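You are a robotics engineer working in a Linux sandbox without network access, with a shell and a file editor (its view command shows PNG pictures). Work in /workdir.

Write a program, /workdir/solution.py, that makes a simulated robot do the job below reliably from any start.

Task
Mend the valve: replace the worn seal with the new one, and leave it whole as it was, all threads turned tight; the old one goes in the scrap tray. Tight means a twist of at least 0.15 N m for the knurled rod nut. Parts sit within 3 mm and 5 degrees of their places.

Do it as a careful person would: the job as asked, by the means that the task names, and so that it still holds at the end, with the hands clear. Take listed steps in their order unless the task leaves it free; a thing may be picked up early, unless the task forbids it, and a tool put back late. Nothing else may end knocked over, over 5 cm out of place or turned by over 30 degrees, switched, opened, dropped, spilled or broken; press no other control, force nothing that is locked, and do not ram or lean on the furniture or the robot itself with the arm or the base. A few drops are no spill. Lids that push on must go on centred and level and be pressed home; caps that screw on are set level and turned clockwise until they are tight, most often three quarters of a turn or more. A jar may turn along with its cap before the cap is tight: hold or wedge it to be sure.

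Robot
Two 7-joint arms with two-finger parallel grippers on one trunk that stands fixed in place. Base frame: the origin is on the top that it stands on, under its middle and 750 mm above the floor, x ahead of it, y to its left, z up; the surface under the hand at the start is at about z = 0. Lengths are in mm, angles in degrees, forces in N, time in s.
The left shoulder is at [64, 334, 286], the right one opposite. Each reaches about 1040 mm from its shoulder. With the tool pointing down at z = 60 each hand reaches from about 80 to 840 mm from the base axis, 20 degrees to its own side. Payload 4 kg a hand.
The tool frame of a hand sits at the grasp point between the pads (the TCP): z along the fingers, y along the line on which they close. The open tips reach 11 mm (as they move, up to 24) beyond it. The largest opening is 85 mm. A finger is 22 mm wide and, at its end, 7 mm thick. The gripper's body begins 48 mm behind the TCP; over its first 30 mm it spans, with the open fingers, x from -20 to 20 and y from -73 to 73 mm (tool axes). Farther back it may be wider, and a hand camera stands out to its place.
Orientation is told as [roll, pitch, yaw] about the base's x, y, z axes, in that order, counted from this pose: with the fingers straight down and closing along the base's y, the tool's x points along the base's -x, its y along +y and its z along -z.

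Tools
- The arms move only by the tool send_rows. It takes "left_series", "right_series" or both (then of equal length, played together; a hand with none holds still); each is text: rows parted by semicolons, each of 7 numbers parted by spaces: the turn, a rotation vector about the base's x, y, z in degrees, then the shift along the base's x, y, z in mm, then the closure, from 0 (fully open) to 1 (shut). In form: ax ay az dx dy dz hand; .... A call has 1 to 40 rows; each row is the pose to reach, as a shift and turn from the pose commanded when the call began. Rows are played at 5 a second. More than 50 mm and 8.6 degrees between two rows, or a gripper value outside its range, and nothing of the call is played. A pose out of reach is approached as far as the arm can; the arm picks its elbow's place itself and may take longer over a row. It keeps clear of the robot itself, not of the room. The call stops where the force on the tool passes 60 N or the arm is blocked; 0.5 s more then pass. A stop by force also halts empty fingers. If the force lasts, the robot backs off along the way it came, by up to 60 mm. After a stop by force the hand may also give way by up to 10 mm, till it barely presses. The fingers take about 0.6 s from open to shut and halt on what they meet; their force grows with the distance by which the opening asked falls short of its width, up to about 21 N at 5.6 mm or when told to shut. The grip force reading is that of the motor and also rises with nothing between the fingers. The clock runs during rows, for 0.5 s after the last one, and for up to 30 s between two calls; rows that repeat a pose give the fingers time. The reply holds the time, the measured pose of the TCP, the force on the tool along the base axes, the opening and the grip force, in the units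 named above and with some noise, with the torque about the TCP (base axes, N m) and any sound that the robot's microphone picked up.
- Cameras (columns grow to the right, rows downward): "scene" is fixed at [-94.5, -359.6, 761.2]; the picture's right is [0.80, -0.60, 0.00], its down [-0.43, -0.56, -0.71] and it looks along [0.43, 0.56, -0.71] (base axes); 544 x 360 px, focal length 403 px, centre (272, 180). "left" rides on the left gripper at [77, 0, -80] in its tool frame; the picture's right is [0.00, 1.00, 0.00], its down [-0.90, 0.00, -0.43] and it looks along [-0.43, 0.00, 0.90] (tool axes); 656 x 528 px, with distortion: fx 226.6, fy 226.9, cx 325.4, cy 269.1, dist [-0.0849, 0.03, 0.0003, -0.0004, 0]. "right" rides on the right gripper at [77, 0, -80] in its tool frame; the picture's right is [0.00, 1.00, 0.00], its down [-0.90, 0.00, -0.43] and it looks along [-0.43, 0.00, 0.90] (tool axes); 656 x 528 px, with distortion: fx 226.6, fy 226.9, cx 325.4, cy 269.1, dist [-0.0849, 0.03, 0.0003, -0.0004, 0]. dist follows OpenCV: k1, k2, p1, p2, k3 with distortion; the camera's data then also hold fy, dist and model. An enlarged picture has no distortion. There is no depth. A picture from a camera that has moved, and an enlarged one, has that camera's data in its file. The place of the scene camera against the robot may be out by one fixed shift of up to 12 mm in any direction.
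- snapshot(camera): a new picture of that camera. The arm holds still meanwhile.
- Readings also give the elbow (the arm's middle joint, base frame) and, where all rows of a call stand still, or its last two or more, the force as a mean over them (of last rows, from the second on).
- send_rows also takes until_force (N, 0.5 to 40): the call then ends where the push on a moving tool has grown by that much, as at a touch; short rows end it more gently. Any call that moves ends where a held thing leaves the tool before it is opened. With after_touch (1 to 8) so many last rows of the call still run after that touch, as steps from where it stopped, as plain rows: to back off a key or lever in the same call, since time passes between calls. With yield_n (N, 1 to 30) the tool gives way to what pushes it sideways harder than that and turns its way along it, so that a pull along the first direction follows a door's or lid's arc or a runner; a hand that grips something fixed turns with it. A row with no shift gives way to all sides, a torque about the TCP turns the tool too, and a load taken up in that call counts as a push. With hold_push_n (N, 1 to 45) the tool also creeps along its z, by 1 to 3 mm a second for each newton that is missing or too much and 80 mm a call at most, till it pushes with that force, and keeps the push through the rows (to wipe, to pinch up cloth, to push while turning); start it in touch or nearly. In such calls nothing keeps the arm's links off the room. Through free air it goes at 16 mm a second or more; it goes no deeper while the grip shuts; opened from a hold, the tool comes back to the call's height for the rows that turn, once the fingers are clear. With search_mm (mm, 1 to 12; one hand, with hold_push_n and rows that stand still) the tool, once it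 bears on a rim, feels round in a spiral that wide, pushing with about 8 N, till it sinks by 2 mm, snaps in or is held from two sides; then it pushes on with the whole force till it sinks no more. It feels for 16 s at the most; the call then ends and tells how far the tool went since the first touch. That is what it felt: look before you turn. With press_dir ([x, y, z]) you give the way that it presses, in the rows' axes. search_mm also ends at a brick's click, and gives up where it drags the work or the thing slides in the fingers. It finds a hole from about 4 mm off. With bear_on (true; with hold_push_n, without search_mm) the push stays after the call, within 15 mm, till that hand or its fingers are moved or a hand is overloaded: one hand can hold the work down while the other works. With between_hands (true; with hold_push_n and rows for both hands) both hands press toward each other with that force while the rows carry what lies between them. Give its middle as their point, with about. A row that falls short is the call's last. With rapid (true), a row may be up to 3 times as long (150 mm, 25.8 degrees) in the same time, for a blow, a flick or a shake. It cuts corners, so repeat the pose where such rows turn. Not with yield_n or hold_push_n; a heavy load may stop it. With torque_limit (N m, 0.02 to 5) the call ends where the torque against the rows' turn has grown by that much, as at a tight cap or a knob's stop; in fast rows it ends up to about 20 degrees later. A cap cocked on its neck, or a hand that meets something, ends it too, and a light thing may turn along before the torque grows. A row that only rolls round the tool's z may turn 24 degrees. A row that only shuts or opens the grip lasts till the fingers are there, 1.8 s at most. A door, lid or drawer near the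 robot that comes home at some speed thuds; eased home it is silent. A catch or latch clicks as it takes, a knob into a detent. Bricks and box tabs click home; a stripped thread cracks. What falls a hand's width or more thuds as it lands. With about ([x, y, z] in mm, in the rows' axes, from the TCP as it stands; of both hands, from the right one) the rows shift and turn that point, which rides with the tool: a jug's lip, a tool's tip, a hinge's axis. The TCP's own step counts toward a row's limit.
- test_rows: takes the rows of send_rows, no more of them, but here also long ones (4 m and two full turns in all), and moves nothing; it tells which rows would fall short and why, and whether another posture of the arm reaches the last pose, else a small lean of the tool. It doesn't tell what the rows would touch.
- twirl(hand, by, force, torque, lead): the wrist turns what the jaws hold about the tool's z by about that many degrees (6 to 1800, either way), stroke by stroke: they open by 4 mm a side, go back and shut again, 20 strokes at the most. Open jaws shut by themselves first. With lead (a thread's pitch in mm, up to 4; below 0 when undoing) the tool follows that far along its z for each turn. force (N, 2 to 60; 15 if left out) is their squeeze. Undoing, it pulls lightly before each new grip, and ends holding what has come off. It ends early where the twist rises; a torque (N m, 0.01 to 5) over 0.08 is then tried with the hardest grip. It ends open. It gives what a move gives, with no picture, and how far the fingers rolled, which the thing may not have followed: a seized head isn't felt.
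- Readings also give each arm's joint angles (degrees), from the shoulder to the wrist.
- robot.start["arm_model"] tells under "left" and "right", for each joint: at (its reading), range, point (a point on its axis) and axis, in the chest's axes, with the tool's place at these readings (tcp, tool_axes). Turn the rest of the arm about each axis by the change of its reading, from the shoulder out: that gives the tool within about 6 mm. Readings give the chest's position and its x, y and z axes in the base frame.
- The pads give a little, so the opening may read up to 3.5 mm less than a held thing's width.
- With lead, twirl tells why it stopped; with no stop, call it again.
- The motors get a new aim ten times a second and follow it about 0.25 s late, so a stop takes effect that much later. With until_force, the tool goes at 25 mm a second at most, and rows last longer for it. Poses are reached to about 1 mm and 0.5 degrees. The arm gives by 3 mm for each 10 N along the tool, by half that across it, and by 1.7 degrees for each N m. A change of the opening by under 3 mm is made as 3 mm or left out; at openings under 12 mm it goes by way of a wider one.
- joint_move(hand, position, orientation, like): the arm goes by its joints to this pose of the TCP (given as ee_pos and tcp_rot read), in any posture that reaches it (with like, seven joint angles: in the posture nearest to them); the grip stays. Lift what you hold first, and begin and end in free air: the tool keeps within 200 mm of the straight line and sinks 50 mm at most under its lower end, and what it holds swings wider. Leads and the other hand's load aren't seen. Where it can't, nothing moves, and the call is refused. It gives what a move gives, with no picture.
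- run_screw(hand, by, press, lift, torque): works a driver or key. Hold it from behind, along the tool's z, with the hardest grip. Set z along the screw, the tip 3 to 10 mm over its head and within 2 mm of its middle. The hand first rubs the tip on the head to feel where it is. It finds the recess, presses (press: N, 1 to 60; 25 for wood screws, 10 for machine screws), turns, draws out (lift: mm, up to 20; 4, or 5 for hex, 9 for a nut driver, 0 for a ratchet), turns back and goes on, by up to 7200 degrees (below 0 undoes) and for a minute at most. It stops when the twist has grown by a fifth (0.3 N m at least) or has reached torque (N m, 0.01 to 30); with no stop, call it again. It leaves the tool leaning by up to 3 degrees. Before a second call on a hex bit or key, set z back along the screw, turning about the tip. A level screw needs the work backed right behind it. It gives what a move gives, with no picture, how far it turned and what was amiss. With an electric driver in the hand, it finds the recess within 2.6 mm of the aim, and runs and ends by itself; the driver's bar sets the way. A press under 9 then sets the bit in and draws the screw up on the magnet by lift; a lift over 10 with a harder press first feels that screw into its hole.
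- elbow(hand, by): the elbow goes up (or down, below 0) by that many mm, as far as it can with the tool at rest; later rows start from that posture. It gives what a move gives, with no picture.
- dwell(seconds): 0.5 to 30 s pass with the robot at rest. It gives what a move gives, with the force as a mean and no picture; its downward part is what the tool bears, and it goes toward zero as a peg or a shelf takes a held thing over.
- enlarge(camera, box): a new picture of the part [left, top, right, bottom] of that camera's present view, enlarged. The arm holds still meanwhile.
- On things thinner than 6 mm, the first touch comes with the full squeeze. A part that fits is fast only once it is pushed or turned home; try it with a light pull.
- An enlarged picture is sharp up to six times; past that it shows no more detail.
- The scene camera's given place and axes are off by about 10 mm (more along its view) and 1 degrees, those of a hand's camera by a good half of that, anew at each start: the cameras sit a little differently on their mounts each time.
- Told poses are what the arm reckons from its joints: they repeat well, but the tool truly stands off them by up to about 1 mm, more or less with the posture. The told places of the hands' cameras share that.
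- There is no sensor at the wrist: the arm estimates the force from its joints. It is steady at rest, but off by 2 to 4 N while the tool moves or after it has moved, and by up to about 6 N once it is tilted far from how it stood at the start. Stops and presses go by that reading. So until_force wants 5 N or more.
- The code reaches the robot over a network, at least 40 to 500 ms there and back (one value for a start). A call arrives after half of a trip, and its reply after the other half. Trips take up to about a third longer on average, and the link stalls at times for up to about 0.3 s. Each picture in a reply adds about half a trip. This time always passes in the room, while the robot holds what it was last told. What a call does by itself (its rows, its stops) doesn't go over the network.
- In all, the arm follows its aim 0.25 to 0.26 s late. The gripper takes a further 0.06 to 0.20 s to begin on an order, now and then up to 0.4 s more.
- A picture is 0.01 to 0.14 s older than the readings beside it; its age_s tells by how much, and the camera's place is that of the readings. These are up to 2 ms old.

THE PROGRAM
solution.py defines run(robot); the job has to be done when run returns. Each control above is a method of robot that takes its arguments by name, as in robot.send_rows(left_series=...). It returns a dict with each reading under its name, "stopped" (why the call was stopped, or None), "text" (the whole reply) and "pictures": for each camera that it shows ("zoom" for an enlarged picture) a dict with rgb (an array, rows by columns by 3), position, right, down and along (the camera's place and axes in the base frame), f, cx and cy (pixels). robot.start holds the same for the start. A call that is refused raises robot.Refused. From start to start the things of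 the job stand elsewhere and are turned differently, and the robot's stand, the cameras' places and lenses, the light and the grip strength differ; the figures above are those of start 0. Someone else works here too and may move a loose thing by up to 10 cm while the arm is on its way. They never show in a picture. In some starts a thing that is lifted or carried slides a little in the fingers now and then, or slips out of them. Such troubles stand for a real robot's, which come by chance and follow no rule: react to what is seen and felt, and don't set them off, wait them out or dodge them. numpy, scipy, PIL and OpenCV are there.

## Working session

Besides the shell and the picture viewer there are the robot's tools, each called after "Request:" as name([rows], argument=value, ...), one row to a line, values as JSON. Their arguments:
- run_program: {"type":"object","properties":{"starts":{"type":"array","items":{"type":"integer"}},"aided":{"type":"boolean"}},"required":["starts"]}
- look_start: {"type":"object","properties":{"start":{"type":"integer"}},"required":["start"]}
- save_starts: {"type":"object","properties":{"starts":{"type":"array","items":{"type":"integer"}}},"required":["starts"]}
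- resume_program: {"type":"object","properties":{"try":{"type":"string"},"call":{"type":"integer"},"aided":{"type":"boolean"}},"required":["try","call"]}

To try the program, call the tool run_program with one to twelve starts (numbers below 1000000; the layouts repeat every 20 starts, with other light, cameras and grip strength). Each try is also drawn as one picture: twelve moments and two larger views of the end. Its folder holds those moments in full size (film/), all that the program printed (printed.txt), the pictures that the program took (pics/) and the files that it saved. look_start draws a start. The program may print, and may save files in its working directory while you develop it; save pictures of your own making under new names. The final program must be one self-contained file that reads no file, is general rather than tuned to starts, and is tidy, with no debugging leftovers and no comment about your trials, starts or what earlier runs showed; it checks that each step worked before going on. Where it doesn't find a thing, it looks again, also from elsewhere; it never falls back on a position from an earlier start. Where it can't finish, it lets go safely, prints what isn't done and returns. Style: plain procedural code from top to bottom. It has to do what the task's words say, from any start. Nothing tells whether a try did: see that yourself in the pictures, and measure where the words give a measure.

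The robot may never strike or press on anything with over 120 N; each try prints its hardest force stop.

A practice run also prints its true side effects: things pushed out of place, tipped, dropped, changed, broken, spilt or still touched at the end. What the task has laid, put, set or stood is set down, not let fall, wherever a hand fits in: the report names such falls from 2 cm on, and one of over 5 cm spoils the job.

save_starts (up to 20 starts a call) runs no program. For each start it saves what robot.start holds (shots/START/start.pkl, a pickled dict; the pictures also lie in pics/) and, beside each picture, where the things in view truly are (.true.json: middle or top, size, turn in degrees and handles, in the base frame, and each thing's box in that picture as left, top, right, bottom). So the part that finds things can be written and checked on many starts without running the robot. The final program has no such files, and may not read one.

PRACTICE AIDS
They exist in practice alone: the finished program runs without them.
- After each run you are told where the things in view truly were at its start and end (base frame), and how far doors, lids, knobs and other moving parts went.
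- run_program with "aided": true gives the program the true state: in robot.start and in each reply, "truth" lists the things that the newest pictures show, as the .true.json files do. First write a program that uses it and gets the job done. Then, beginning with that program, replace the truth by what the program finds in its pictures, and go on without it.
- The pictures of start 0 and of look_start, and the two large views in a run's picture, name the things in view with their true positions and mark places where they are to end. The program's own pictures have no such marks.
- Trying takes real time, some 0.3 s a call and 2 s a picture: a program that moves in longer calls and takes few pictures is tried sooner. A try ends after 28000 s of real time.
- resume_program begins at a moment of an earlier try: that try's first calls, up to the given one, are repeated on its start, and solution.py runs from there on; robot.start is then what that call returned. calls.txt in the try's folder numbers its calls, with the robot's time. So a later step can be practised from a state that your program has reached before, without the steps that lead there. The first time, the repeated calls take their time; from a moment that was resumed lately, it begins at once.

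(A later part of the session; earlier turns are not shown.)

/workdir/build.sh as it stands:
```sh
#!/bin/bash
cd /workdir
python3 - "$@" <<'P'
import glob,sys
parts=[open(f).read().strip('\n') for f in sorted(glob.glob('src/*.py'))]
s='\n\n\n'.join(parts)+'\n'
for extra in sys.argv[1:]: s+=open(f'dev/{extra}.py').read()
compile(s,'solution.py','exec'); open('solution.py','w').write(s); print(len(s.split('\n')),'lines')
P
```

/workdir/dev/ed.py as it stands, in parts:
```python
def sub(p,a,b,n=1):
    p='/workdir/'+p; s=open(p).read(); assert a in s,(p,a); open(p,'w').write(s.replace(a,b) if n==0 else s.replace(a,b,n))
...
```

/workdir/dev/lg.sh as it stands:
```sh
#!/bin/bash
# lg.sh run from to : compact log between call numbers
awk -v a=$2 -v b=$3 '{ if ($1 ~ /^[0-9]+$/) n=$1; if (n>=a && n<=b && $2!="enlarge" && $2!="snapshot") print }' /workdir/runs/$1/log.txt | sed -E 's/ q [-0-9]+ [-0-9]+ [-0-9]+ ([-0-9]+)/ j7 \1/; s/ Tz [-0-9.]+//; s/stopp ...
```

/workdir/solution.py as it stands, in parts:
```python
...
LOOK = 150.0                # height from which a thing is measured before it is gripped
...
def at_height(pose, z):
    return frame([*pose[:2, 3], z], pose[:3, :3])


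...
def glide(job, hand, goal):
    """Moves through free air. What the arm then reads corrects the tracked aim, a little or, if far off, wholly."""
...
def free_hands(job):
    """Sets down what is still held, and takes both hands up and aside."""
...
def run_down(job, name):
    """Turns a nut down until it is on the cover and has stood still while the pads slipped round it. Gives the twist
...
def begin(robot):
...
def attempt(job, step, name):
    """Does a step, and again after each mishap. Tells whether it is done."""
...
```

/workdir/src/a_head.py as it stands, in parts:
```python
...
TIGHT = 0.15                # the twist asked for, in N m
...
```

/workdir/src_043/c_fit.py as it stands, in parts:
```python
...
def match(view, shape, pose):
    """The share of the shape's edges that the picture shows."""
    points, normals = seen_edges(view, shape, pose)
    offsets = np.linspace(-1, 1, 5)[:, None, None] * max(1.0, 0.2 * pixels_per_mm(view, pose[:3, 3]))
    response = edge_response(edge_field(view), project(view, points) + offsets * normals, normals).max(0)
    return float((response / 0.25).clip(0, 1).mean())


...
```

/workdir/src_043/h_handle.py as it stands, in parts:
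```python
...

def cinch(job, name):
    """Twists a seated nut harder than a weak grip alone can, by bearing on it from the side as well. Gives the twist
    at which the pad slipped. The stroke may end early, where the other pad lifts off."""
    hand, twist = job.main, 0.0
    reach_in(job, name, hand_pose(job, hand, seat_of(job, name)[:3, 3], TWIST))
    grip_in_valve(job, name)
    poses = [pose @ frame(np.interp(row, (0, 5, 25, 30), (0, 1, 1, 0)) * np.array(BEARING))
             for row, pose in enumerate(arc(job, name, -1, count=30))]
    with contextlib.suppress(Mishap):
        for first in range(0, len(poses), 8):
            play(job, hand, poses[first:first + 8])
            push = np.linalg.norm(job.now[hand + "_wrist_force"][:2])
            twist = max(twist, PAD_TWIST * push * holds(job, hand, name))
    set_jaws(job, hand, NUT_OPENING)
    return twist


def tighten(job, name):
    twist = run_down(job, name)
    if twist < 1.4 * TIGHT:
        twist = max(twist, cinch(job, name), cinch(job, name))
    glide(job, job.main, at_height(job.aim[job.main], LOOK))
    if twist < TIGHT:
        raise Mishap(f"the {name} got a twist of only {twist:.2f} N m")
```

```bash
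cd /workdir && bash dev/lg.sh 044_start387 298 325 170; echo; bash dev/lg.sh 044_start390 308 332 170
```

```text
298 r until_=12 t709 | 190.0 72.7 78.1 | 0.1 0.0 -89.8 F -1.3 -4.2 8.7 w 44.1 35.8 j7 -33
299 r t711 | 190.0 72.6 78.3 | 0.2 0.0 -89.8 F -1.2 -1.9 0.5 w 53.5 0.0 j7 -33
300 r t712 | 190.2 72.8 150.1 | 0.0 -0.1 -89.7 F -2.6 -1.4 1.2 w 53.5 0.1 j7 -27
  fit 190.09 72.13 46.00 y90.0 -> 190.09 72.13 45.87 y90.0 q0.92
  look barrel OK 
>> put_on piston
>> insert piston
>> pick right piston
302 r t715 | 190.2 72.8 150.2 | 0.0 -0.1 -89.7 F -2.7 -1.5 1.2 w 27.5 0.2 j7 -27
303 r t717 | 190.1 -50.1 149.9 | -0.1 -0.1 -129.9 F -0.5 -1.6 0.5 w 27.5 0.0 j7 -57
  fit 189.95 -49.90 0.00 y125.0 -> 190.36 -50.46 0.00 y125.0 q0.99
  look piston OK 
305 r t719 | 190.7 -50.2 149.7 | -0.1 -0.1 -129.9 F -0.5 -1.1 0.7 w 27.5 0.1 j7 -57
306 r t721 | 189.9 -50.5 69.7 | -0.1 -0.2 -129.9 F -2.5 -1.7 0.5 w 27.5 0.0 j7 -70
307 r until_=8 t723 | 189.8 -50.3 40.5 | -0.1 -0.2 -129.8 F -0.5 -1.3 -0.4 w 27.5 0.1 j7 -76
308 r t725 | 189.9 -50.2 40.6 | -0.1 -0.1 -129.9 F -0.4 -1.6 -0.4 w 0.0 28.1 j7 -76
!! MISHAP the piston is not between the fingers
>> recover
>> free_hands
309 r t726 | 189.9 -50.3 40.6 | -0.1 -0.1 -129.9 F -0.4 -1.5 -0.5 w 10.1 0.0 j7 -76
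310 l t728 | 370.2 499.9 399.8 | -0.2 0.0 -151.3 F -0.6 0.0 0.6 w 85.3 0.0 j7 0
311 r t731 | 190.2 -50.8 400.5 | -0.1 -0.1 -129.8 F -1.5 -1.2 2.3 w 10.1 0.1 j7 -39
312 r t732 | 190.4 -50.7 400.4 | -0.1 -0.1 -129.9 F -1.5 -1.2 2.4 w 10.1 0.0 j7 -39
313 join r t738 | 369.2 -500.2 399.6 | 0.1 -0.1 151.4 F -2.7 -2.3 1.1 w 10.1 0.0 j7 -0
>> put_right piston
>> find piston
314 r t742 | 189.7 -50.2 399.7 | 0.0 0.0 155.1 F -1.3 -2.8 0.8 w 10.1 0.1 j7 -90
316 r t746 | 190.9 -50.8 400.0 | -0.1 -0.1 -114.9 F -0.7 -2.6 0.9 w 10.1 0.2 j7 1
318 r t750 | 190.6 -50.8 400.0 | 0.2 -0.2 -25.1 F -2.7 -1.9 0.1 w 10.1 0.1 j7 90
>> examine piston
320 r t754 | 141.5 -67.3 400.0 | 0.0 -0.2 -82.3 F -1.1 -0.7 -0.2 w 10.1 0.1 j7 33
322 r t761 | 102.7 -42.4 399.7 | 0.2 0.2 16.7 F -1.6 -3.9 -0.3 w 10.1 0.1 j7 120
  seen at 104 -44 0 : 102 -43 14 tilt 0 s0.97 []
## SEEN piston -115 88 14 t0
>> take_up piston
324 l t765 | 370.2 499.9 399.8 | -0.2 0.0 -151.3 F -0.5 -0.1 0.5 w 85.3 0.1 j7 0
325 r t766 | 102.8 -42.4 399.7 | 0.2 0.2 16.6 F -1.9 -3.7 -0.1 w 10.1 0.1 j7 119

308 r t735 | 239.8 122.6 150.1 | -0.1 0.1 -89.8 F -2.2 0.7 0.2 w 53.7 0.1 j7 -18
  fit 240.24 121.86 46.00 y90.1 -> 240.24 121.86 45.24 y90.1 q0.90
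  look barrel OK 
>> put_on piston
>> insert piston
>> pick right piston
310 r t737 | 239.8 122.5 149.6 | -0.1 0.1 -89.8 F -2.2 0.8 0.2 w 27.5 0.0 j7 -18
311 r t739 | 100.2 80.4 150.4 | 0.2 0.3 -125.5 F -0.8 1.0 0.0 w 27.5 0.1 j7 -67
  fit 100.56 80.26 0.00 y54.5 -> 100.33 80.21 0.00 y54.5 q0.97
  look piston OK 
313 r t741 | 100.5 80.6 150.2 | 0.2 0.2 -125.4 F -0.8 0.8 -0.1 w 27.5 0.0 j7 -67
314 r t742 | 99.8 79.8 69.5 | 0.1 -0.2 -125.4 F -2.4 -0.5 1.1 w 27.5 0.0 j7 -74
315 r until_=8 t745 | 100.4 80.1 40.0 | 0.1 -0.2 -125.4 F -2.2 -0.1 -0.9 w 27.5 0.1 j7 -76
316 r t746 | 100.3 79.9 39.7 | 0.1 -0.2 -125.4 F -2.0 -0.3 -0.7 w 0.0 32.2 j7 -77
!! MISHAP the piston is not between the fingers
>> recover
>> free_hands
317 r t748 | 100.3 80.0 39.7 | 0.1 -0.2 -125.4 F -2.2 -0.3 -0.8 w 9.9 0.0 j7 -77
318 l t750 | 370.0 499.6 399.7 | 0.2 -0.1 -151.1 F -0.3 2.0 0.3 w 85.1 0.1 j7 1
319 r t753 | 100.5 80.0 400.1 | 0.0 -0.2 -125.4 F -0.5 0.0 0.1 w 9.9 0.0 j7 -53
320 r t754 | 100.8 80.0 400.1 | 0.1 -0.2 -125.4 F -0.6 0.2 0.2 w 9.9 0.1 j7 -53
321 join r t758 | 370.3 -500.7 399.4 | -0.1 -0.2 151.2 F -0.9 -0.1 -0.1 w 9.9 0.1 j7 0
>> put_right piston
>> find piston
322 r t764 | 100.5 80.5 399.9 | -0.1 -0.1 174.3 F -1.6 1.2 0.0 w 9.9 0.0 j7 -100
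324 r t768 | 100.7 80.6 400.1 | 0.0 0.0 -95.6 F -2.6 0.9 0.6 w 9.9 0.1 j7 -17
326 r t772 | 100.7 80.1 400.1 | -0.1 0.2 -5.4 F -2.9 -1.3 0.6 w 9.9 0.0 j7 59
>> examine piston
328 r t775 | 150.1 90.0 400.0 | 0.0 0.0 -77.1 F -2.3 -0.9 2.2 w 9.9 0.2 j7 4
330 r t783 | 145.4 126.7 399.9 | 0.2 0.3 14.1 F -1.4 -1.0 -1.4 w 9.9 0.0 j7 83
331 r t785 | 144.6 126.8 149.9 | -0.1 0.1 14.5 F -1.4 0.0 0.5 w 9.9 0.1 j7 69
  seen at 128 164 0 : 129 165 14 tilt 0 s0.96 []
## SEEN piston 43 111 14 t0
>> put_on piston
>> insert piston
>> pick right piston
```

```bash
cd /workdir && python3 - <<'E'
import re,os
for run in sorted(os.listdir('runs')):
    if run<'030' or not os.path.exists(f'runs/{run}/log.txt'): continue
    L=open(f'runs/{run}/log.txt').read().split('\n')
    res=[]
    for i,l in enumerate(L):
        if l.startswith('>> cinch'):
            j=i+1; rows=[]
            while j<len(L) and not L[j].startswith('>>'):
                if re.match(r'\d+ send',L[j]): rows.append(L[j])
                j+=1
            k=next((k for k,r in enumerate(rows) if 'until_' in r),None)
            if k is None: continue
            rows=rows[k+1:]
            g=float(re.search(r' w \S+ (\S+)',rows[0])[1])
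            s=''
            for r in rows[1:5]:
                F=[float(x) for x in re.search(r' F (\S+) (\S+)',r).groups()]
                s+='%d'%round((F[0]**2+F[1]**2)**.5)+('!' if 'left the tool' in r else '')+','
                if 'left the tool' in r: break
            res.append((g,s))
    if res: print(run,'g%.0f'%res[0][0],' '.join(r[1] for r in res))
E
```

```text
040_start361 g20 3!, 3!, 35,29,32,6, 35,28,31,5, 32,33,33,5, 32,33,34,4,
040_start363 g24 28,33,38,3, 30,33,37,3, 27,32,40,3, 32,29,40,4,
040_start380 g31 39,33,30,4, 39,33,30,1, 42,31,31,4, 42,29,31,4,
040_start382 g28 29,27,34,4, 30,31,33,5, 30,29,35,4, 29,28,35,4,
040_start384 g28 28,35,37,6, 29,34,37,7, 30,31,33,5, 30,32,32,5,
040_start385 g25 31,25,33,3, 30,24,31,4, 31,28,34,4, 30,27,33,3,
044_start361 g20 3!, 4!, 34,29,32,5, 34,29,31,5, 32,32,32,5, 33,33,33,5,
044_start362 g24 29,29,36,1, 28,30,36,2, 27,28,35,2, 27,29,34,3,
044_start391 g23 26,39,41,2, 26,37,42,3, 25,37,40,2, 26,34,36,3,
```

```bash
cd /workdir && python3 - <<'E'
exec(open('dev/ed.py').read())
sub('src/h_handle.py','''def cinch(job, name):
    """Twists a seated nut harder than a weak grip alone can, by bearing on it from the side as well. Gives the twist
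    at which the pad slipped. The stroke may end early, where the other pad lifts off."""''','''def cinch(job, name, share):
    """Twists a seated nut harder than a weak grip alone can, by bearing on it from the side as well, with a share of
    the full push. Gives the twist at which the pad slipped. The stroke may end early, where the other pad lifts off."""''')
sub('src/h_handle.py','np.interp(row, (0, 5, 25, 30), (0, 1, 1, 0))','np.interp(row, (0, 5, 25, 30), (0, share, share, 0))')
sub('src/h_handle.py','''        twist = max(twist, cinch(job, name), cinch(job, name))
''','''        twist = max(twist, cinch(job, name, 1.0), cinch(job, name, 1.0))
    if twist < TIGHT:
        twist = max(twist, cinch(job, name, 0.9), cinch(job, name, 0.8))
''')
E
python3 dev/lint.py | grep -v "shadow\|unused local"; awk 'length>120' src/*.py; ./build.sh hook
```

```text
unused ['NUT', 'NUT_BELOW', 'SEAL', '_time']
long [1531, 1542, 1547, 1548, 1565, 1566, 1567, 1572]
1587 lines
```

Request:
run_program(starts=[361,392,393,394,395,396,397,398])

```text
start 361: the program ran to its end; ended at 1220 s after 578 calls; force stops 0; side effects: none; picture: runs/045_start361/film.png
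truly, at the start (base frame, mm): new seal middle [148.0, 147.0, 7.0], turned -136.0 degrees; air barrel middle [240.0, 72.0, 60.0], turned -90.0 degrees; brass piston middle [240.0, 72.0, 76.0], turned -90.0 degrees; end cover middle [240.0, 72.0, 82.0], turned -90.0 degrees; knurled rod nut middle [240.0, 98.0, 97.0], turned -90.0 degrees; knurled rod nut middle [240.0, 46.0, 97.0], turned -90.0 degrees; scrap tray top [240.0, -118.0, 4.0], turned -69.0 degrees; valve leaflet middle [443.0, -46.0, 133.0], turned -91.0 degrees; scrap tray middle [240.0, -118.0, 20.0], turned -69.0 degrees
truly, at the end (base frame, mm): new seal middle [240.0, 72.0, 49.0], turned -61.0 degrees; air barrel middle [240.0, 72.0, 60.0], turned -90.0 degrees; brass piston middle [240.0, 72.0, 76.0], turned -90.0 degrees; end cover middle [240.0, 72.0, 82.0], turned -90.0 degrees; knurled rod nut middle [240.0, 98.0, 97.0], turned -20.0 degrees; knurled rod nut middle [240.0, 46.0, 97.0], turned 112.0 degrees; worn seal middle [243.0, -117.0, 11.0], turned -159.0 degrees; scrap tray top [240.0, -118.0, 4.0], turned -69.0 degrees
[call 433] Mishap: the right hand stopped: stopped in row 7 (right hand): the held thing left the tool; the commanded pose is now the measured one.
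[call 465] Mishap: the right hand stopped: stopped in row 5 (right hand): the held thing left the tool; the commanded pose is now the measured one.
The valve is mended, its nuts are tight and the worn seal is in the scrap tray.
END calls 578 t 1219.7 main right

start 392: the program ran to its end; ended at 1125 s after 485 calls; force stops 0; side effects: none; picture: runs/045_start392/film.png
truly, at the start (base frame, mm): new seal middle [230.0, 177.0, 7.0], turned -143.0 degrees; air barrel middle [240.0, 22.0, 60.0], turned -90.0 degrees; brass piston middle [240.0, 22.0, 76.0], turned -90.0 degrees; end cover middle [240.0, 22.0, 82.0], turned -90.0 degrees; knurled rod nut middle [240.0, 48.0, 97.0], turned -90.0 degrees; knurled rod nut middle [240.0, -4.0, 97.0], turned -90.0 degrees; scrap tray top [301.0, -184.0, 4.0], turned -58.0 degrees; scrap tray middle [301.0, -184.0, 20.0], turned -58.0 degrees; valve leaflet middle [563.0, 91.0, 133.0], turned -77.0 degrees; supply carton middle [665.0, -458.0, 55.0], turned -87.0 degrees
truly, at the end (base frame, mm): new seal middle [240.0, 22.0, 49.0], turned -105.0 degrees; air barrel middle [240.0, 22.0, 60.0], turned -90.0 degrees; brass piston middle [240.0, 22.0, 76.0], turned -91.0 degrees; end cover middle [240.0, 22.0, 82.0], turned -90.0 degrees; knurled rod nut middle [240.0, 48.0, 97.0], turned 122.0 degrees; knurled rod nut middle [240.0, -4.0, 97.0], turned -131.0 degrees; worn seal middle [302.0, -183.0, 11.0], turned -147.0 degrees; scrap tray top [301.0, -184.0, 4.0], turned -58.0 degrees
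[call 263] Mishap: the new seal is not between the fingers.
The valve is mended, its nuts are tight and the worn seal is in the scrap tray.
END calls 485 t 1124.9 main right

start 393: the program ran to its end; ended at 1694 s after 652 calls; force stops 0; side effects: none; picture: runs/045_start393/film.png
truly, at the start (base frame, mm): new seal middle [243.0, 100.0, 7.0], turned 80.0 degrees; air barrel middle [240.0, -28.0, 60.0], turned -90.0 degrees; brass piston middle [240.0, -28.0, 76.0], turned -90.0 degrees; end cover middle [240.0, -28.0, 82.0], turned -90.0 degrees; knurled rod nut middle [240.0, -2.0, 97.0], turned -90.0 degrees; knurled rod nut middle [240.0, -54.0, 97.0], turned -90.0 degrees; scrap tray top [292.0, -220.0, 4.0], turned -64.0 degrees; valve leaflet middle [506.0, 96.0, 133.0], turned -84.0 degrees; scrap tray middle [292.0, -220.0, 20.0], turned -64.0 degrees
truly, at the end (base frame, mm): new seal middle [240.0, -28.0, 49.0], turned 109.0 degrees; air barrel middle [240.0, -28.0, 60.0], turned -90.0 degrees; brass piston middle [240.0, -28.0, 76.0], turned -85.0 degrees; end cover middle [240.0, -28.0, 82.0], turned -90.0 degrees; knurled rod nut middle [240.0, -2.0, 97.0], turned 60.0 degrees; knurled rod nut middle [240.0, -54.0, 97.0], turned 125.0 degrees; worn seal middle [291.0, -222.0, 11.0], turned -154.0 degrees; scrap tray top [292.0, -220.0, 4.0], turned -64.0 degrees
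[call 208] Mishap: the left hand stopped: stopped in row 22 (left hand): the held thing left the tool; the commanded pose is now the measured one.
[call 272] Mishap: the left hand stopped: stopped in row 14 (left hand): the held thing left the tool; the commanded pose is now the measured one.
[call 438] Mishap: the left hand stopped: stopped in row 5 (left hand): the held thing left the tool; the commanded pose is now the measured one.
The valve is mended, its nuts are tight and the worn seal is in the scrap tray.
END calls 652 t 1694.2 main left

start 394: the program ran to its end; ended at 1123 s after 516 calls; force stops 0; side effects: none; picture: runs/045_start394/film.png
truly, at the start (base frame, mm): new seal middle [154.0, 181.0, 7.0], turned -77.0 degrees; air barrel middle [190.0, -28.0, 60.0], turned -90.0 degrees; brass piston middle [190.0, -28.0, 76.0], turned -90.0 degrees; end cover middle [190.0, -28.0, 82.0], turned -90.0 degrees; knurled rod nut middle [190.0, -2.0, 97.0], turned -90.0 degrees; knurled rod nut middle [190.0, -54.0, 97.0], turned -90.0 degrees; scrap tray top [245.0, -183.0, 4.0], turned -87.0 degrees; valve leaflet middle [481.0, 36.0, 133.0], turned -75.0 degrees; scrap tray middle [245.0, -183.0, 20.0], turned -87.0 degrees
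truly, at the end (base frame, mm): air barrel middle [190.0, -28.0, 60.0], turned -90.0 degrees; brass piston middle [190.0, -28.0, 76.0], turned 16.0 degrees; end cover middle [190.0, -28.0, 82.0], turned -90.0 degrees; knurled rod nut middle [190.0, -2.0, 97.0], turned 136.0 degrees; knurled rod nut middle [190.0, -54.0, 97.0], turned -88.0 degrees; worn seal middle [246.0, -184.0, 11.0], turned 3.0 degrees; scrap tray top [245.0, -183.0, 4.0], turned -87.0 degrees; supply carton middle [615.0, -508.0, 55.0], turned -87.0 degrees
[call 321] Mishap: the piston is not between the fingers.
The valve is mended, its nuts are tight and the worn seal is in the scrap tray.
END calls 516 t 1123.3 main left

start 395: the program ran to its end; ended at 1243 s after 500 calls; force stops 0; side effects: none; picture: runs/045_start395/film.png
truly, at the start (base frame, mm): new seal middle [189.0, 223.0, 7.0], turned 176.0 degrees; air barrel middle [190.0, -28.0, 60.0], turned -90.0 degrees; brass piston middle [190.0, -28.0, 76.0], turned -90.0 degrees; end cover middle [190.0, -28.0, 82.0], turned -90.0 degrees; knurled rod nut middle [190.0, -2.0, 97.0], turned -90.0 degrees; knurled rod nut middle [190.0, -54.0, 97.0], turned -90.0 degrees; scrap tray top [240.0, -190.0, 4.0], turned -79.0 degrees; valve leaflet middle [481.0, -100.0, 133.0], turned -97.0 degrees; scrap tray middle [240.0, -190.0, 20.0], turned -79.0 degrees
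truly, at the end (base frame, mm): new seal middle [190.0, -28.0, 49.0], turned 161.0 degrees; air barrel middle [190.0, -28.0, 60.0], turned -90.0 degrees; brass piston middle [190.0, -28.0, 76.0], turned -178.0 degrees; end cover middle [190.0, -29.0, 82.0], turned -90.0 degrees; knurled rod nut middle [190.0, -2.0, 97.0], turned -129.0 degrees; knurled rod nut middle [190.0, -54.0, 97.0], turned -93.0 degrees; worn seal middle [241.0, -190.0, 11.0], turned 11.0 degrees; scrap tray top [240.0, -190.0, 4.0], turned -79.0 degrees; supply carton middle [615.0, -508.0, 55.0], turned -87.0 degrees
The valve is mended, its nuts are tight and the worn seal is in the scrap tray.
END calls 500 t 1243.0 main left

start 396: the program ran to its end; ended at 1150 s after 516 calls; force stops 0; side effects: none; picture: runs/045_start396/film.png
truly, at the start (base frame, mm): new seal middle [172.0, 222.0, 7.0], turned -122.0 degrees; air barrel middle [190.0, -28.0, 60.0], turned -90.0 degrees; brass piston middle [190.0, -28.0, 76.0], turned -90.0 degrees; end cover middle [190.0, -28.0, 82.0], turned -90.0 degrees; knurled rod nut middle [190.0, -2.0, 97.0], turned -90.0 degrees; knurled rod nut middle [190.0, -54.0, 97.0], turned -90.0 degrees; scrap tray top [182.0, -188.0, 4.0], turned -70.0 degrees; valve leaflet middle [446.0, -68.0, 133.0], turned -101.0 degrees; supply carton middle [615.0, -508.0, 55.0], turned -87.0 degrees; scrap tray middle [182.0, -188.0, 20.0], turned -70.0 degrees
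truly, at the end (base frame, mm): new seal middle [190.0, -28.0, 49.0], turned 28.0 degrees; air barrel middle [190.0, -28.0, 60.0], turned -90.0 degrees; brass piston middle [190.0, -28.0, 76.0], turned -90.0 degrees; end cover middle [190.0, -28.0, 82.0], turned -90.0 degrees; knurled rod nut middle [190.0, -2.0, 97.0], turned 141.0 degrees; knurled rod nut middle [190.0, -54.0, 97.0], turned -86.0 degrees; worn seal middle [185.0, -187.0, 11.0], turned 20.0 degrees; scrap tray top [182.0, -188.0, 4.0], turned -70.0 degrees; supply carton middle [615.0, -508.0, 55.0], turned -87.0 degrees
[call 249] Mishap: the left hand stopped: stopped in row 5 (left hand): the held thing left the tool; the commanded pose is now the measured one.
The valve is mended, its nuts are tight and the worn seal is in the scrap tray.
END calls 516 t 1150.4 main left

start 397: the program ran to its end; ended at 1126 s after 510 calls; force stops 0; side effects: none; picture: runs/045_start397/film.png
truly, at the start (base frame, mm): new seal middle [349.0, 35.0, 7.0], turned 163.0 degrees; air barrel middle [240.0, 122.0, 60.0], turned -90.0 degrees; brass piston middle [240.0, 122.0, 76.0], turned -90.0 degrees; end cover middle [240.0, 122.0, 82.0], turned -90.0 degrees; knurled rod nut middle [240.0, 148.0, 97.0], turned -90.0 degrees; knurled rod nut middle [240.0, 96.0, 97.0], turned -90.0 degrees; scrap tray top [214.0, -104.0, 4.0], turned -58.0 degrees; valve leaflet middle [509.0, -8.0, 133.0], turned -98.0 degrees; scrap tray middle [214.0, -104.0, 20.0], turned -58.0 degrees
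truly, at the end (base frame, mm): new seal middle [240.0, 122.0, 49.0], turned 74.0 degrees; air barrel middle [240.0, 122.0, 60.0], turned -90.0 degrees; brass piston middle [240.0, 122.0, 76.0], turned -91.0 degrees; end cover middle [240.0, 122.0, 82.0], turned -90.0 degrees; knurled rod nut middle [240.0, 148.0, 97.0], turned 130.0 degrees; knurled rod nut middle [240.0, 96.0, 97.0], turned 105.0 degrees; worn seal middle [215.0, -103.0, 11.0], turned -147.0 degrees; scrap tray top [214.0, -104.0, 4.0], turned -58.0 degrees
The valve is mended, its nuts are tight and the worn seal is in the scrap tray.
END calls 510 t 1125.9 main right

start 398: the program ran to its end; ended at 1162 s after 512 calls; force stops 0; side effects: none; picture: runs/045_start398/film.png
truly, at the start (base frame, mm): new seal middle [261.0, 161.0, 7.0], turned -147.0 degrees; air barrel middle [190.0, 72.0, 60.0], turned -90.0 degrees; brass piston middle [190.0, 72.0, 76.0], turned -90.0 degrees; end cover middle [190.0, 72.0, 82.0], turned -90.0 degrees; knurled rod nut middle [190.0, 98.0, 97.0], turned -90.0 degrees; knurled rod nut middle [190.0, 46.0, 97.0], turned -90.0 degrees; scrap tray top [174.0, -206.0, 4.0], turned -57.0 degrees; valve leaflet middle [493.0, -42.0, 133.0], turned -69.0 degrees; scrap tray middle [174.0, -206.0, 20.0], turned -57.0 degrees; supply carton middle [615.0, -408.0, 55.0], turned -87.0 degrees; parts box middle [640.0, 542.0, 23.0], turned -97.0 degrees
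truly, at the end (base frame, mm): new seal middle [190.0, 72.0, 49.0], turned 93.0 degrees; air barrel middle [190.0, 72.0, 60.0], turned -90.0 degrees; brass piston middle [190.0, 72.0, 76.0], turned -90.0 degrees; end cover middle [190.0, 72.0, 82.0], turned -90.0 degrees; knurled rod nut middle [190.0, 98.0, 97.0], turned -107.0 degrees; knurled rod nut middle [190.0, 46.0, 97.0], turned -79.0 degrees; worn seal middle [175.0, -206.0, 11.0], turned 33.0 degrees; scrap tray top [174.0, -206.0, 4.0], turned -57.0 degrees; supply carton middle [615.0, -408.0, 55.0], turned -87.0 degrees
The valve is mended, its nuts are tight and the worn seal is in the scrap tray.
END calls 512 t 1161.9 main left
```

```bash
cd /workdir; cat > dev/cinches.py <<'E'
import re,os,sys
for run in sorted(os.listdir('runs')):
    if run<sys.argv[1] or not os.path.exists(f'runs/{run}/log.txt'): continue
    L=open(f'runs/{run}/log.txt').read().split('\n')
    res=[]
    for i,l in enumerate(L):
        if l.startswith('>> cinch'):
            j=i+1; rows=[]
            while j<len(L) and not L[j].startswith('>>'):
                if re.match(r'\d+ send',L[j]): rows.append(L[j])
                j+=1
            k=next((k for k,r in enumerate(rows) if 'until_' in r),None)
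            if k is None: continue
            rows=rows[k+1:]
            g=float(re.search(r' w \S+ (\S+)',rows[0])[1])
            s=''
            for r in rows[1:5]:
                F=[float(x) for x in re.search(r' F (\S+) (\S+)',r).groups()]
                s+='%d'%round((F[0]**2+F[1]**2)**.5)+('!' if 'left the tool' in r else '')+','
                if 'left the tool' in r: break
            res.append((g,rows[0].split()[0]+':'+s))
    if res: print(run,'g%.0f'%res[0][0],' '.join(r[1] for r in res))
E
python3 dev/cinches.py 045; echo; grep -n "new seal" runs/045_start394/log.txt | tail -12; bash dev/lg.sh 045_start394 262 296 150
```

```text
045_start361 g20 406:37,34,29,2, 416:39,33,30,2, 557:34,29,32,5, 567:33,28,31,4,
045_start397 g25 398:38,30,30,3, 408:38,31,28,4, 489:42,26,31,4, 499:41,26,29,5,
045_start398 g31 400:30,41,39,5, 410:28,39,40,4, 491:28,34,42,7, 501:30,33,39,3,

382:>> insert new seal
383:>> pick right new seal
391:     look new seal OK 
396:>> take_hold right new seal
400:     look new seal OK 
409:>> pick left new seal
417:     look new seal OK 
422:>> take_hold left new seal
426:     look new seal OK 
428:>> lower_into new seal
434:     look new seal OK 
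442:     look new seal OK 
  fit 246.03 -183.70 4.00 y3.2 -> 246.04 -184.09 4.00 y3.2 q0.84
  look worn seal OK 
>> put_on new seal
>> insert new seal
>> pick right new seal
263 r t575 | 369.9 -500.3 400.2 | 0.0 0.0 151.2 F -0.5 0.0 -2.0 w 44.7 0.1 j7 1
264 l t578 | 246.3 -182.8 399.7 | -0.2 -0.1 -176.8 F 1.5 1.5 1.1 w 37.7 0.0 j7 -69
265 join l t583 | 370.0 500.1 400.1 | 0.2 -0.2 -151.2 F 0.9 0.7 0.6 w 37.7 0.1 j7 1
266 r t590 | 153.7 180.9 399.6 | 0.2 0.1 150.2 F 0.2 0.9 0.0 w 44.7 0.2 j7 -116
267 r t592 | 153.4 180.7 150.1 | 0.2 0.1 150.2 F 0.3 -0.4 0.8 w 44.7 0.1 j7 -120
  fit 154.38 181.18 0.00 y0.0 -> 153.82 181.07 0.00 y0.0 q0.98
  look new seal OK 
269 r t593 | 153.6 180.9 150.5 | 0.2 0.0 150.2 F 0.3 -0.4 0.7 w 44.7 0.1 j7 -120
270 r t594 | 154.6 181.0 69.7 | 0.1 0.0 149.7 F 0.3 -0.3 0.1 w 44.7 0.1 j7 -122
271 r until_=8 t597 | 154.1 181.2 30.3 | 0.1 0.0 149.7 F 0.0 0.8 0.7 w 44.7 0.0 j7 -123
272 r t598 | 154.0 181.2 30.5 | 0.0 0.0 149.7 F 0.0 1.2 0.7 w 28.1 38.3 j7 -123
>> take_hold right new seal
>> check_grip
  fit 153.82 181.07 -0.00 y0.0 -> 154.01 181.40 0.10 y0.0 q0.96
  look new seal OK 
  grip 0.09 -0.18 -30.40 y-149.7
>> park right
274 r t600 | 154.0 181.2 78.4 | 0.0 0.0 149.7 F -1.2 0.2 0.0 w 28.1 38.6 j7 -122
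275 r t603 | 320.1 -80.3 78.2 | -0.2 0.1 -106.3 F -0.1 1.5 -0.7 w 28.1 38.9 j7 -13
276 r until_=8 t605 | 320.2 -80.1 43.6 | -0.2 0.1 -106.3 F -0.5 1.0 -0.4 w 28.1 38.2 j7 -17
277 r until_=6 t608 | 320.3 -79.9 30.6 | -0.2 0.1 -106.3 F -0.5 -0.9 0.3 w 28.1 39.2 j7 -19 STOP13: the force on the tool changed by as much as was as
278 r t610 | 320.3 -79.9 30.5 | -0.2 0.1 -106.3 F -0.3 -0.6 -0.4 w 37.7 0.0 j7 -19
279 r t611 | 320.1 -79.7 150.0 | -0.2 -0.1 -106.2 F -0.4 0.8 -1.3 w 37.7 0.0 j7 -3
>> pick left new seal
280 l t613 | 370.3 499.9 400.0 | 0.2 -0.2 -151.2 F 0.7 0.8 0.6 w 44.1 0.1 j7 1
281 r t615 | 320.1 -80.7 399.7 | -0.1 -0.1 -106.3 F 0.3 -0.5 -1.1 w 37.7 0.1 j7 13
282 join r t619 | 369.7 -500.5 400.1 | 0.1 0.0 151.3 F -0.3 -0.3 -1.1 w 37.7 0.0 j7 -0
283 l t624 | 320.1 -80.0 400.0 | 0.4 -0.4 89.1 F -0.4 1.3 -0.1 w 43.5 0.1 j7 23
284 l t627 | 319.6 -79.9 149.7 | 0.0 -0.1 89.1 F 0.1 0.3 -1.6 w 43.5 0.1 j7 15
  fit 320.01 -79.86 0.00 y104.0 -> 320.51 -79.85 0.00 y104.0 q0.90
  look new seal OK 
286 l t628 | 321.5 -80.0 150.2 | 0.0 -0.1 89.1 F 0.3 1.6 -1.2 w 43.5 0.1 j7 16
287 l t629 | 320.5 -80.5 69.8 | 0.0 -0.1 89.1 F -0.3 0.2 -0.7 w 43.5 0.1 j7 12
288 l until_=8 t632 | 320.5 -80.0 30.1 | 0.0 -0.1 89.1 F 0.5 0.0 1.7 w 43.5 0.0 j7 10
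289 l t633 | 320.5 -80.1 30.3 | 0.0 -0.1 89.1 F 0.7 0.1 1.8 w 27.5 38.9 j7 10
>> take_hold left new seal
>> check_grip
  fit 320.51 -79.85 -0.00 y104.0 -> 320.46 -79.85 -0.19 y104.0 q0.88
  look new seal OK 
  grip 0.20 0.04 -30.49 y14.9 t0.1
>> lower_into new seal
291 l t635 | 320.5 -79.9 150.3 | 0.0 -0.1 89.1 F -0.9 0.4 -0.2 w 27.5 39.0 j7 16
292 l t637 | 189.8 -28.5 149.2 | 0.0 -0.1 89.6 F 3.0 0.0 -0.2 w 27.5 38.9 j7 2
>> check_grip
  fit 189.76 -28.25 118.71 y104.5 -> 189.75 -28.25 118.71 y104.5 q0.85
  look new seal OK 
  grip 0.20 0.05 -30.49 y14.9 t0.1
294 l t638 | 189.5 -28.0 110.5 | -0.1 -0.1 89.6 F -0.4 2.2 0.7 w 27.5 38.9 j7 -1
295 l until_=12 t644 | 189.8 -28.6 72.4 | 0.0 -0.1 89.6 F 1.0 4.7 9.5 w 27.5 38.5 j7 -4
296 l t646 | 189.6 -28.4 72.4 | -0.1 -0.1 89.6 F 0.4 2.0 -0.6 w 38.3 0.1 j7 -4
```

View /workdir/runs/045_start394/film.png

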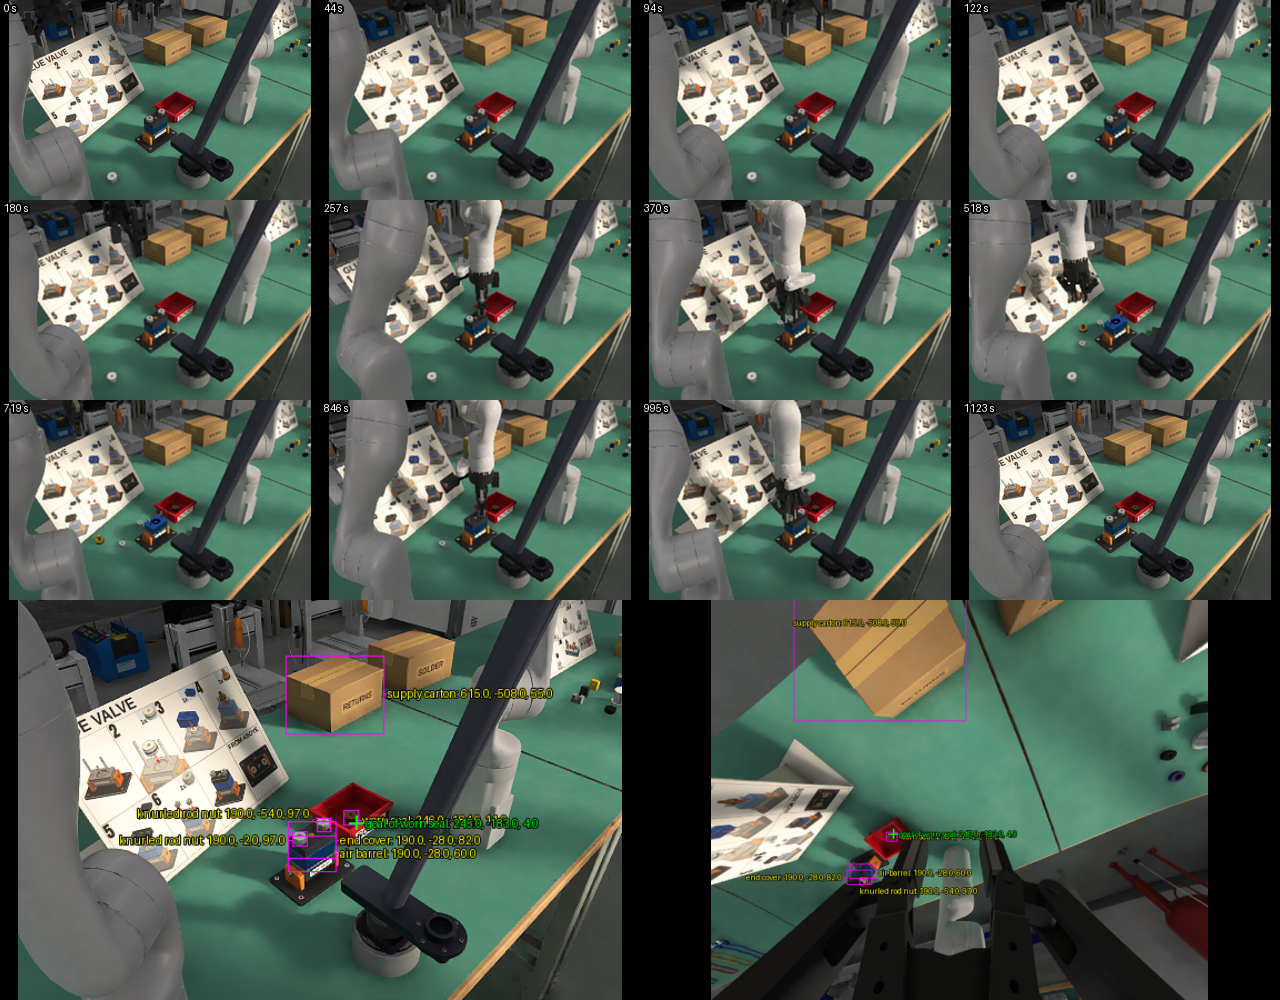

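```bash
cd /workdir && cat > dev/x_cinch.py <<'E'


# ======== experiment: lighter cinch strokes on the intact valve (first nut: 0.9 and 0.8 only; second: plain slip only)
def _run(robot):
    job = begin(robot)
    attempt(job, get_ready, "things")
    print("slip", run_down(job, "first nut"), [round(cinch(job, "first nut", s), 3) for s in (0.9, 0.8)])
    glide(job, job.main, at_height(job.aim[job.main], LOOK))
    print("slip", run_down(job, "second nut"), [round(cinch(job, "second nut", s), 3) for s in (0.8,)])
    glide(job, job.main, at_height(job.aim[job.main], LOOK))
    free_hands(job)
E
./build.sh hook x_cinch
```

```text
1598 lines
```

Request:
run_program(starts=[361,16], aided=true)

```text
start 361: the program ran to its end; ended at 336 s after 159 calls; force stops 0; side effects: none; picture: runs/046_start361/film.png
truly, at the start (base frame, mm): new seal middle [148.0, 147.0, 7.0], turned -136.0 degrees; air barrel middle [240.0, 72.0, 60.0], turned -90.0 degrees; brass piston middle [240.0, 72.0, 76.0], turned -90.0 degrees; end cover middle [240.0, 72.0, 82.0], turned -90.0 degrees; knurled rod nut middle [240.0, 98.0, 97.0], turned -90.0 degrees; knurled rod nut middle [240.0, 46.0, 97.0], turned -90.0 degrees; scrap tray top [240.0, -118.0, 4.0], turned -69.0 degrees; valve leaflet middle [443.0, -46.0, 133.0], turned -91.0 degrees; scrap tray middle [240.0, -118.0, 20.0], turned -69.0 degrees
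truly, at the end (base frame, mm): new seal middle [148.0, 147.0, 7.0], turned -136.0 degrees; air barrel middle [240.0, 72.0, 60.0], turned -90.0 degrees; brass piston middle [240.0, 72.0, 76.0], turned -90.0 degrees; end cover middle [240.0, 72.0, 82.0], turned -90.0 degrees; knurled rod nut middle [240.0, 98.0, 97.0], turned -104.0 degrees; knurled rod nut middle [240.0, 46.0, 97.0], turned -105.0 degrees; scrap tray top [240.0, -118.0, 4.0], turned -69.0 degrees
slip 0.12060000000000001 [np.float64(0.205), np.float64(0.186)]
slip 0.1218 [np.float64(0.183)]
END calls 159 t 336.4 main right

start 16: the program ran to its end; ended at 439 s after 167 calls; force stops 0; side effects: none; picture: runs/046_start16/film.png
truly, at the start (base frame, mm): new seal middle [172.0, 222.0, 7.0], turned -122.0 degrees; air barrel middle [190.0, -28.0, 60.0], turned -90.0 degrees; brass piston middle [190.0, -28.0, 76.0], turned -90.0 degrees; end cover middle [190.0, -28.0, 82.0], turned -90.0 degrees; knurled rod nut middle [190.0, -2.0, 97.0], turned -90.0 degrees; knurled rod nut middle [190.0, -54.0, 97.0], turned -90.0 degrees; scrap tray top [182.0, -188.0, 4.0], turned -70.0 degrees; valve leaflet middle [446.0, -68.0, 133.0], turned -101.0 degrees; parts box middle [640.0, 442.0, 23.0], turned -97.0 degrees; scrap tray middle [182.0, -188.0, 20.0], turned -70.0 degrees
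truly, at the end (base frame, mm): new seal middle [172.0, 222.0, 7.0], turned -122.0 degrees; air barrel middle [190.0, -28.0, 60.0], turned -90.0 degrees; brass piston middle [190.0, -28.0, 76.0], turned -90.0 degrees; end cover middle [190.0, -28.0, 82.0], turned -90.0 degrees; knurled rod nut middle [190.0, -2.0, 97.0], turned -102.0 degrees; knurled rod nut middle [190.0, -54.0, 97.0], turned -102.0 degrees; scrap tray top [182.0, -188.0, 4.0], turned -70.0 degrees; supply carton middle [615.0, -508.0, 55.0], turned -87.0 degrees
slip 0.1242 [np.float64(0.194), np.float64(0.18)]
slip 0.12360000000000002 [np.float64(0.181)]
END calls 167 t 438.4 main left
```

```bash
cd /workdir && sed -i 's/for s in (0.9, 0.8)\]/for s in (1.0, 1.0)]/; s/for s in (0.8,)\]/for s in (1.2, 1.2)]/' dev/x_cinch.py && ./build.sh hook x_cinch; python3 dev/cinches.py 046
```

```text
1598 lines
046_start16 g20 117:31,27,32,4, 127:28,24,30,2, 157:28,28,30,4,
046_start361 g20 109:34,29,28,4, 119:31,25,25,2, 149:31,24,26,3,
```

Request:
run_program(starts=[361,16,363,391], aided=true)

```text
start 361: the program ran to its end; ended at 339 s after 165 calls; force stops 0; side effects: none; picture: runs/047_start361/film.png
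truly, at the start (base frame, mm): new seal middle [148.0, 147.0, 7.0], turned -136.0 degrees; air barrel middle [240.0, 72.0, 60.0], turned -90.0 degrees; brass piston middle [240.0, 72.0, 76.0], turned -90.0 degrees; end cover middle [240.0, 72.0, 82.0], turned -90.0 degrees; knurled rod nut middle [240.0, 98.0, 97.0], turned -90.0 degrees; knurled rod nut middle [240.0, 46.0, 97.0], turned -90.0 degrees; scrap tray top [240.0, -118.0, 4.0], turned -69.0 degrees; valve leaflet middle [443.0, -46.0, 133.0], turned -91.0 degrees; scrap tray middle [240.0, -118.0, 20.0], turned -69.0 degrees
truly, at the end (base frame, mm): new seal middle [148.0, 147.0, 7.0], turned -136.0 degrees; air barrel middle [240.0, 72.0, 60.0], turned -90.0 degrees; brass piston middle [240.0, 72.0, 76.0], turned -90.0 degrees; end cover middle [240.0, 72.0, 82.0], turned -90.0 degrees; knurled rod nut middle [240.0, 98.0, 97.0], turned -122.0 degrees; knurled rod nut middle [240.0, 46.0, 97.0], turned -111.0 degrees; scrap tray top [240.0, -118.0, 4.0], turned -69.0 degrees
slip 0.11939999999999999 [np.float64(0.23), np.float64(0.227)]
[call 151] [call 159] slip 0.11760000000000001 [np.float64(0.241), np.float64(0.243)]
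END calls 165 t 338.5 main right

start 16: the program ran to its end; ended at 461 s after 176 calls; force stops 0; side effects: none; picture: runs/047_start16/film.png
truly, at the start (base frame, mm): new seal middle [172.0, 222.0, 7.0], turned -122.0 degrees; air barrel middle [190.0, -28.0, 60.0], turned -90.0 degrees; brass piston middle [190.0, -28.0, 76.0], turned -90.0 degrees; end cover middle [190.0, -28.0, 82.0], turned -90.0 degrees; knurled rod nut middle [190.0, -2.0, 97.0], turned -90.0 degrees; knurled rod nut middle [190.0, -54.0, 97.0], turned -90.0 degrees; scrap tray top [182.0, -188.0, 4.0], turned -70.0 degrees; valve leaflet middle [446.0, -68.0, 133.0], turned -101.0 degrees; parts box middle [640.0, 442.0, 23.0], turned -97.0 degrees; scrap tray middle [182.0, -188.0, 20.0], turned -70.0 degrees
truly, at the end (base frame, mm): new seal middle [172.0, 222.0, 7.0], turned -122.0 degrees; air barrel middle [190.0, -28.0, 60.0], turned -90.0 degrees; brass piston middle [190.0, -28.0, 76.0], turned -90.0 degrees; end cover middle [190.0, -28.0, 82.0], turned -90.0 degrees; knurled rod nut middle [190.0, -2.0, 97.0], turned -112.0 degrees; knurled rod nut middle [190.0, -54.0, 97.0], turned -103.0 degrees; scrap tray top [182.0, -188.0, 4.0], turned -70.0 degrees; supply carton middle [615.0, -508.0, 55.0], turned -87.0 degrees
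slip 0.12480000000000001 [np.float64(0.194), np.float64(0.195)]
[call 170] slip 0.1242 [np.float64(0.206), np.float64(0.192)]
END calls 176 t 461.1 main left

start 363: the program ran to its end; ended at 366 s after 172 calls; force stops 0; side effects: none; picture: runs/047_start363/film.png
truly, at the start (base frame, mm): new seal middle [75.0, 95.0, 7.0], turned -88.0 degrees; air barrel middle [190.0, 72.0, 60.0], turned -90.0 degrees; brass piston middle [190.0, 72.0, 76.0], turned -90.0 degrees; end cover middle [190.0, 72.0, 82.0], turned -90.0 degrees; knurled rod nut middle [190.0, 98.0, 97.0], turned -90.0 degrees; knurled rod nut middle [190.0, 46.0, 97.0], turned -90.0 degrees; scrap tray top [182.0, -119.0, 4.0], turned -89.0 degrees; valve leaflet middle [463.0, -19.0, 133.0], turned -91.0 degrees; parts box middle [640.0, 542.0, 23.0], turned -97.0 degrees; scrap tray middle [182.0, -119.0, 20.0], turned -89.0 degrees
truly, at the end (base frame, mm): new seal middle [75.0, 95.0, 7.0], turned -88.0 degrees; air barrel middle [190.0, 72.0, 60.0], turned -90.0 degrees; brass piston middle [190.0, 72.0, 76.0], turned -90.0 degrees; end cover middle [190.0, 72.0, 82.0], turned -90.0 degrees; knurled rod nut middle [190.0, 98.0, 97.0], turned -113.0 degrees; knurled rod nut middle [190.0, 46.0, 97.0], turned -108.0 degrees; scrap tray top [182.0, -119.0, 4.0], turned -89.0 degrees; supply carton middle [615.0, -408.0, 55.0], turned -87.0 degrees
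slip 0.1428 [np.float64(0.217), np.float64(0.22)]
slip 0.1434 [np.float64(0.237), np.float64(0.223)]
END calls 172 t 365.8 main left

start 391: the program ran to its end; ended at 417 s after 170 calls; force stops 0; side effects: none; picture: runs/047_start391/film.png
truly, at the start (base frame, mm): new seal middle [274.0, 212.0, 7.0], turned -11.0 degrees; air barrel middle [240.0, 72.0, 60.0], turned -90.0 degrees; brass piston middle [240.0, 72.0, 76.0], turned -90.0 degrees; end cover middle [240.0, 72.0, 82.0], turned -90.0 degrees; knurled rod nut middle [240.0, 98.0, 97.0], turned -90.0 degrees; knurled rod nut middle [240.0, 46.0, 97.0], turned -90.0 degrees; scrap tray top [175.0, -152.0, 4.0], turned -129.0 degrees; valve leaflet middle [486.0, 68.0, 133.0], turned -99.0 degrees; supply carton middle [665.0, -408.0, 55.0], turned -87.0 degrees; parts box middle [690.0, 542.0, 23.0], turned -97.0 degrees
truly, at the end (base frame, mm): new seal middle [274.0, 212.0, 7.0], turned -11.0 degrees; air barrel middle [240.0, 72.0, 60.0], turned -90.0 degrees; brass piston middle [240.0, 72.0, 76.0], turned -90.0 degrees; end cover middle [240.0, 72.0, 82.0], turned -90.0 degrees; knurled rod nut middle [240.0, 98.0, 97.0], turned -101.0 degrees; knurled rod nut middle [240.0, 46.0, 97.0], turned -103.0 degrees; scrap tray top [175.0, -152.0, 4.0], turned -129.0 degrees
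slip 0.1356 [np.float64(0.227), np.float64(0.22)]
slip 0.1356 [np.float64(0.199), np.float64(0.211)]
END calls 170 t 416.5 main left
```

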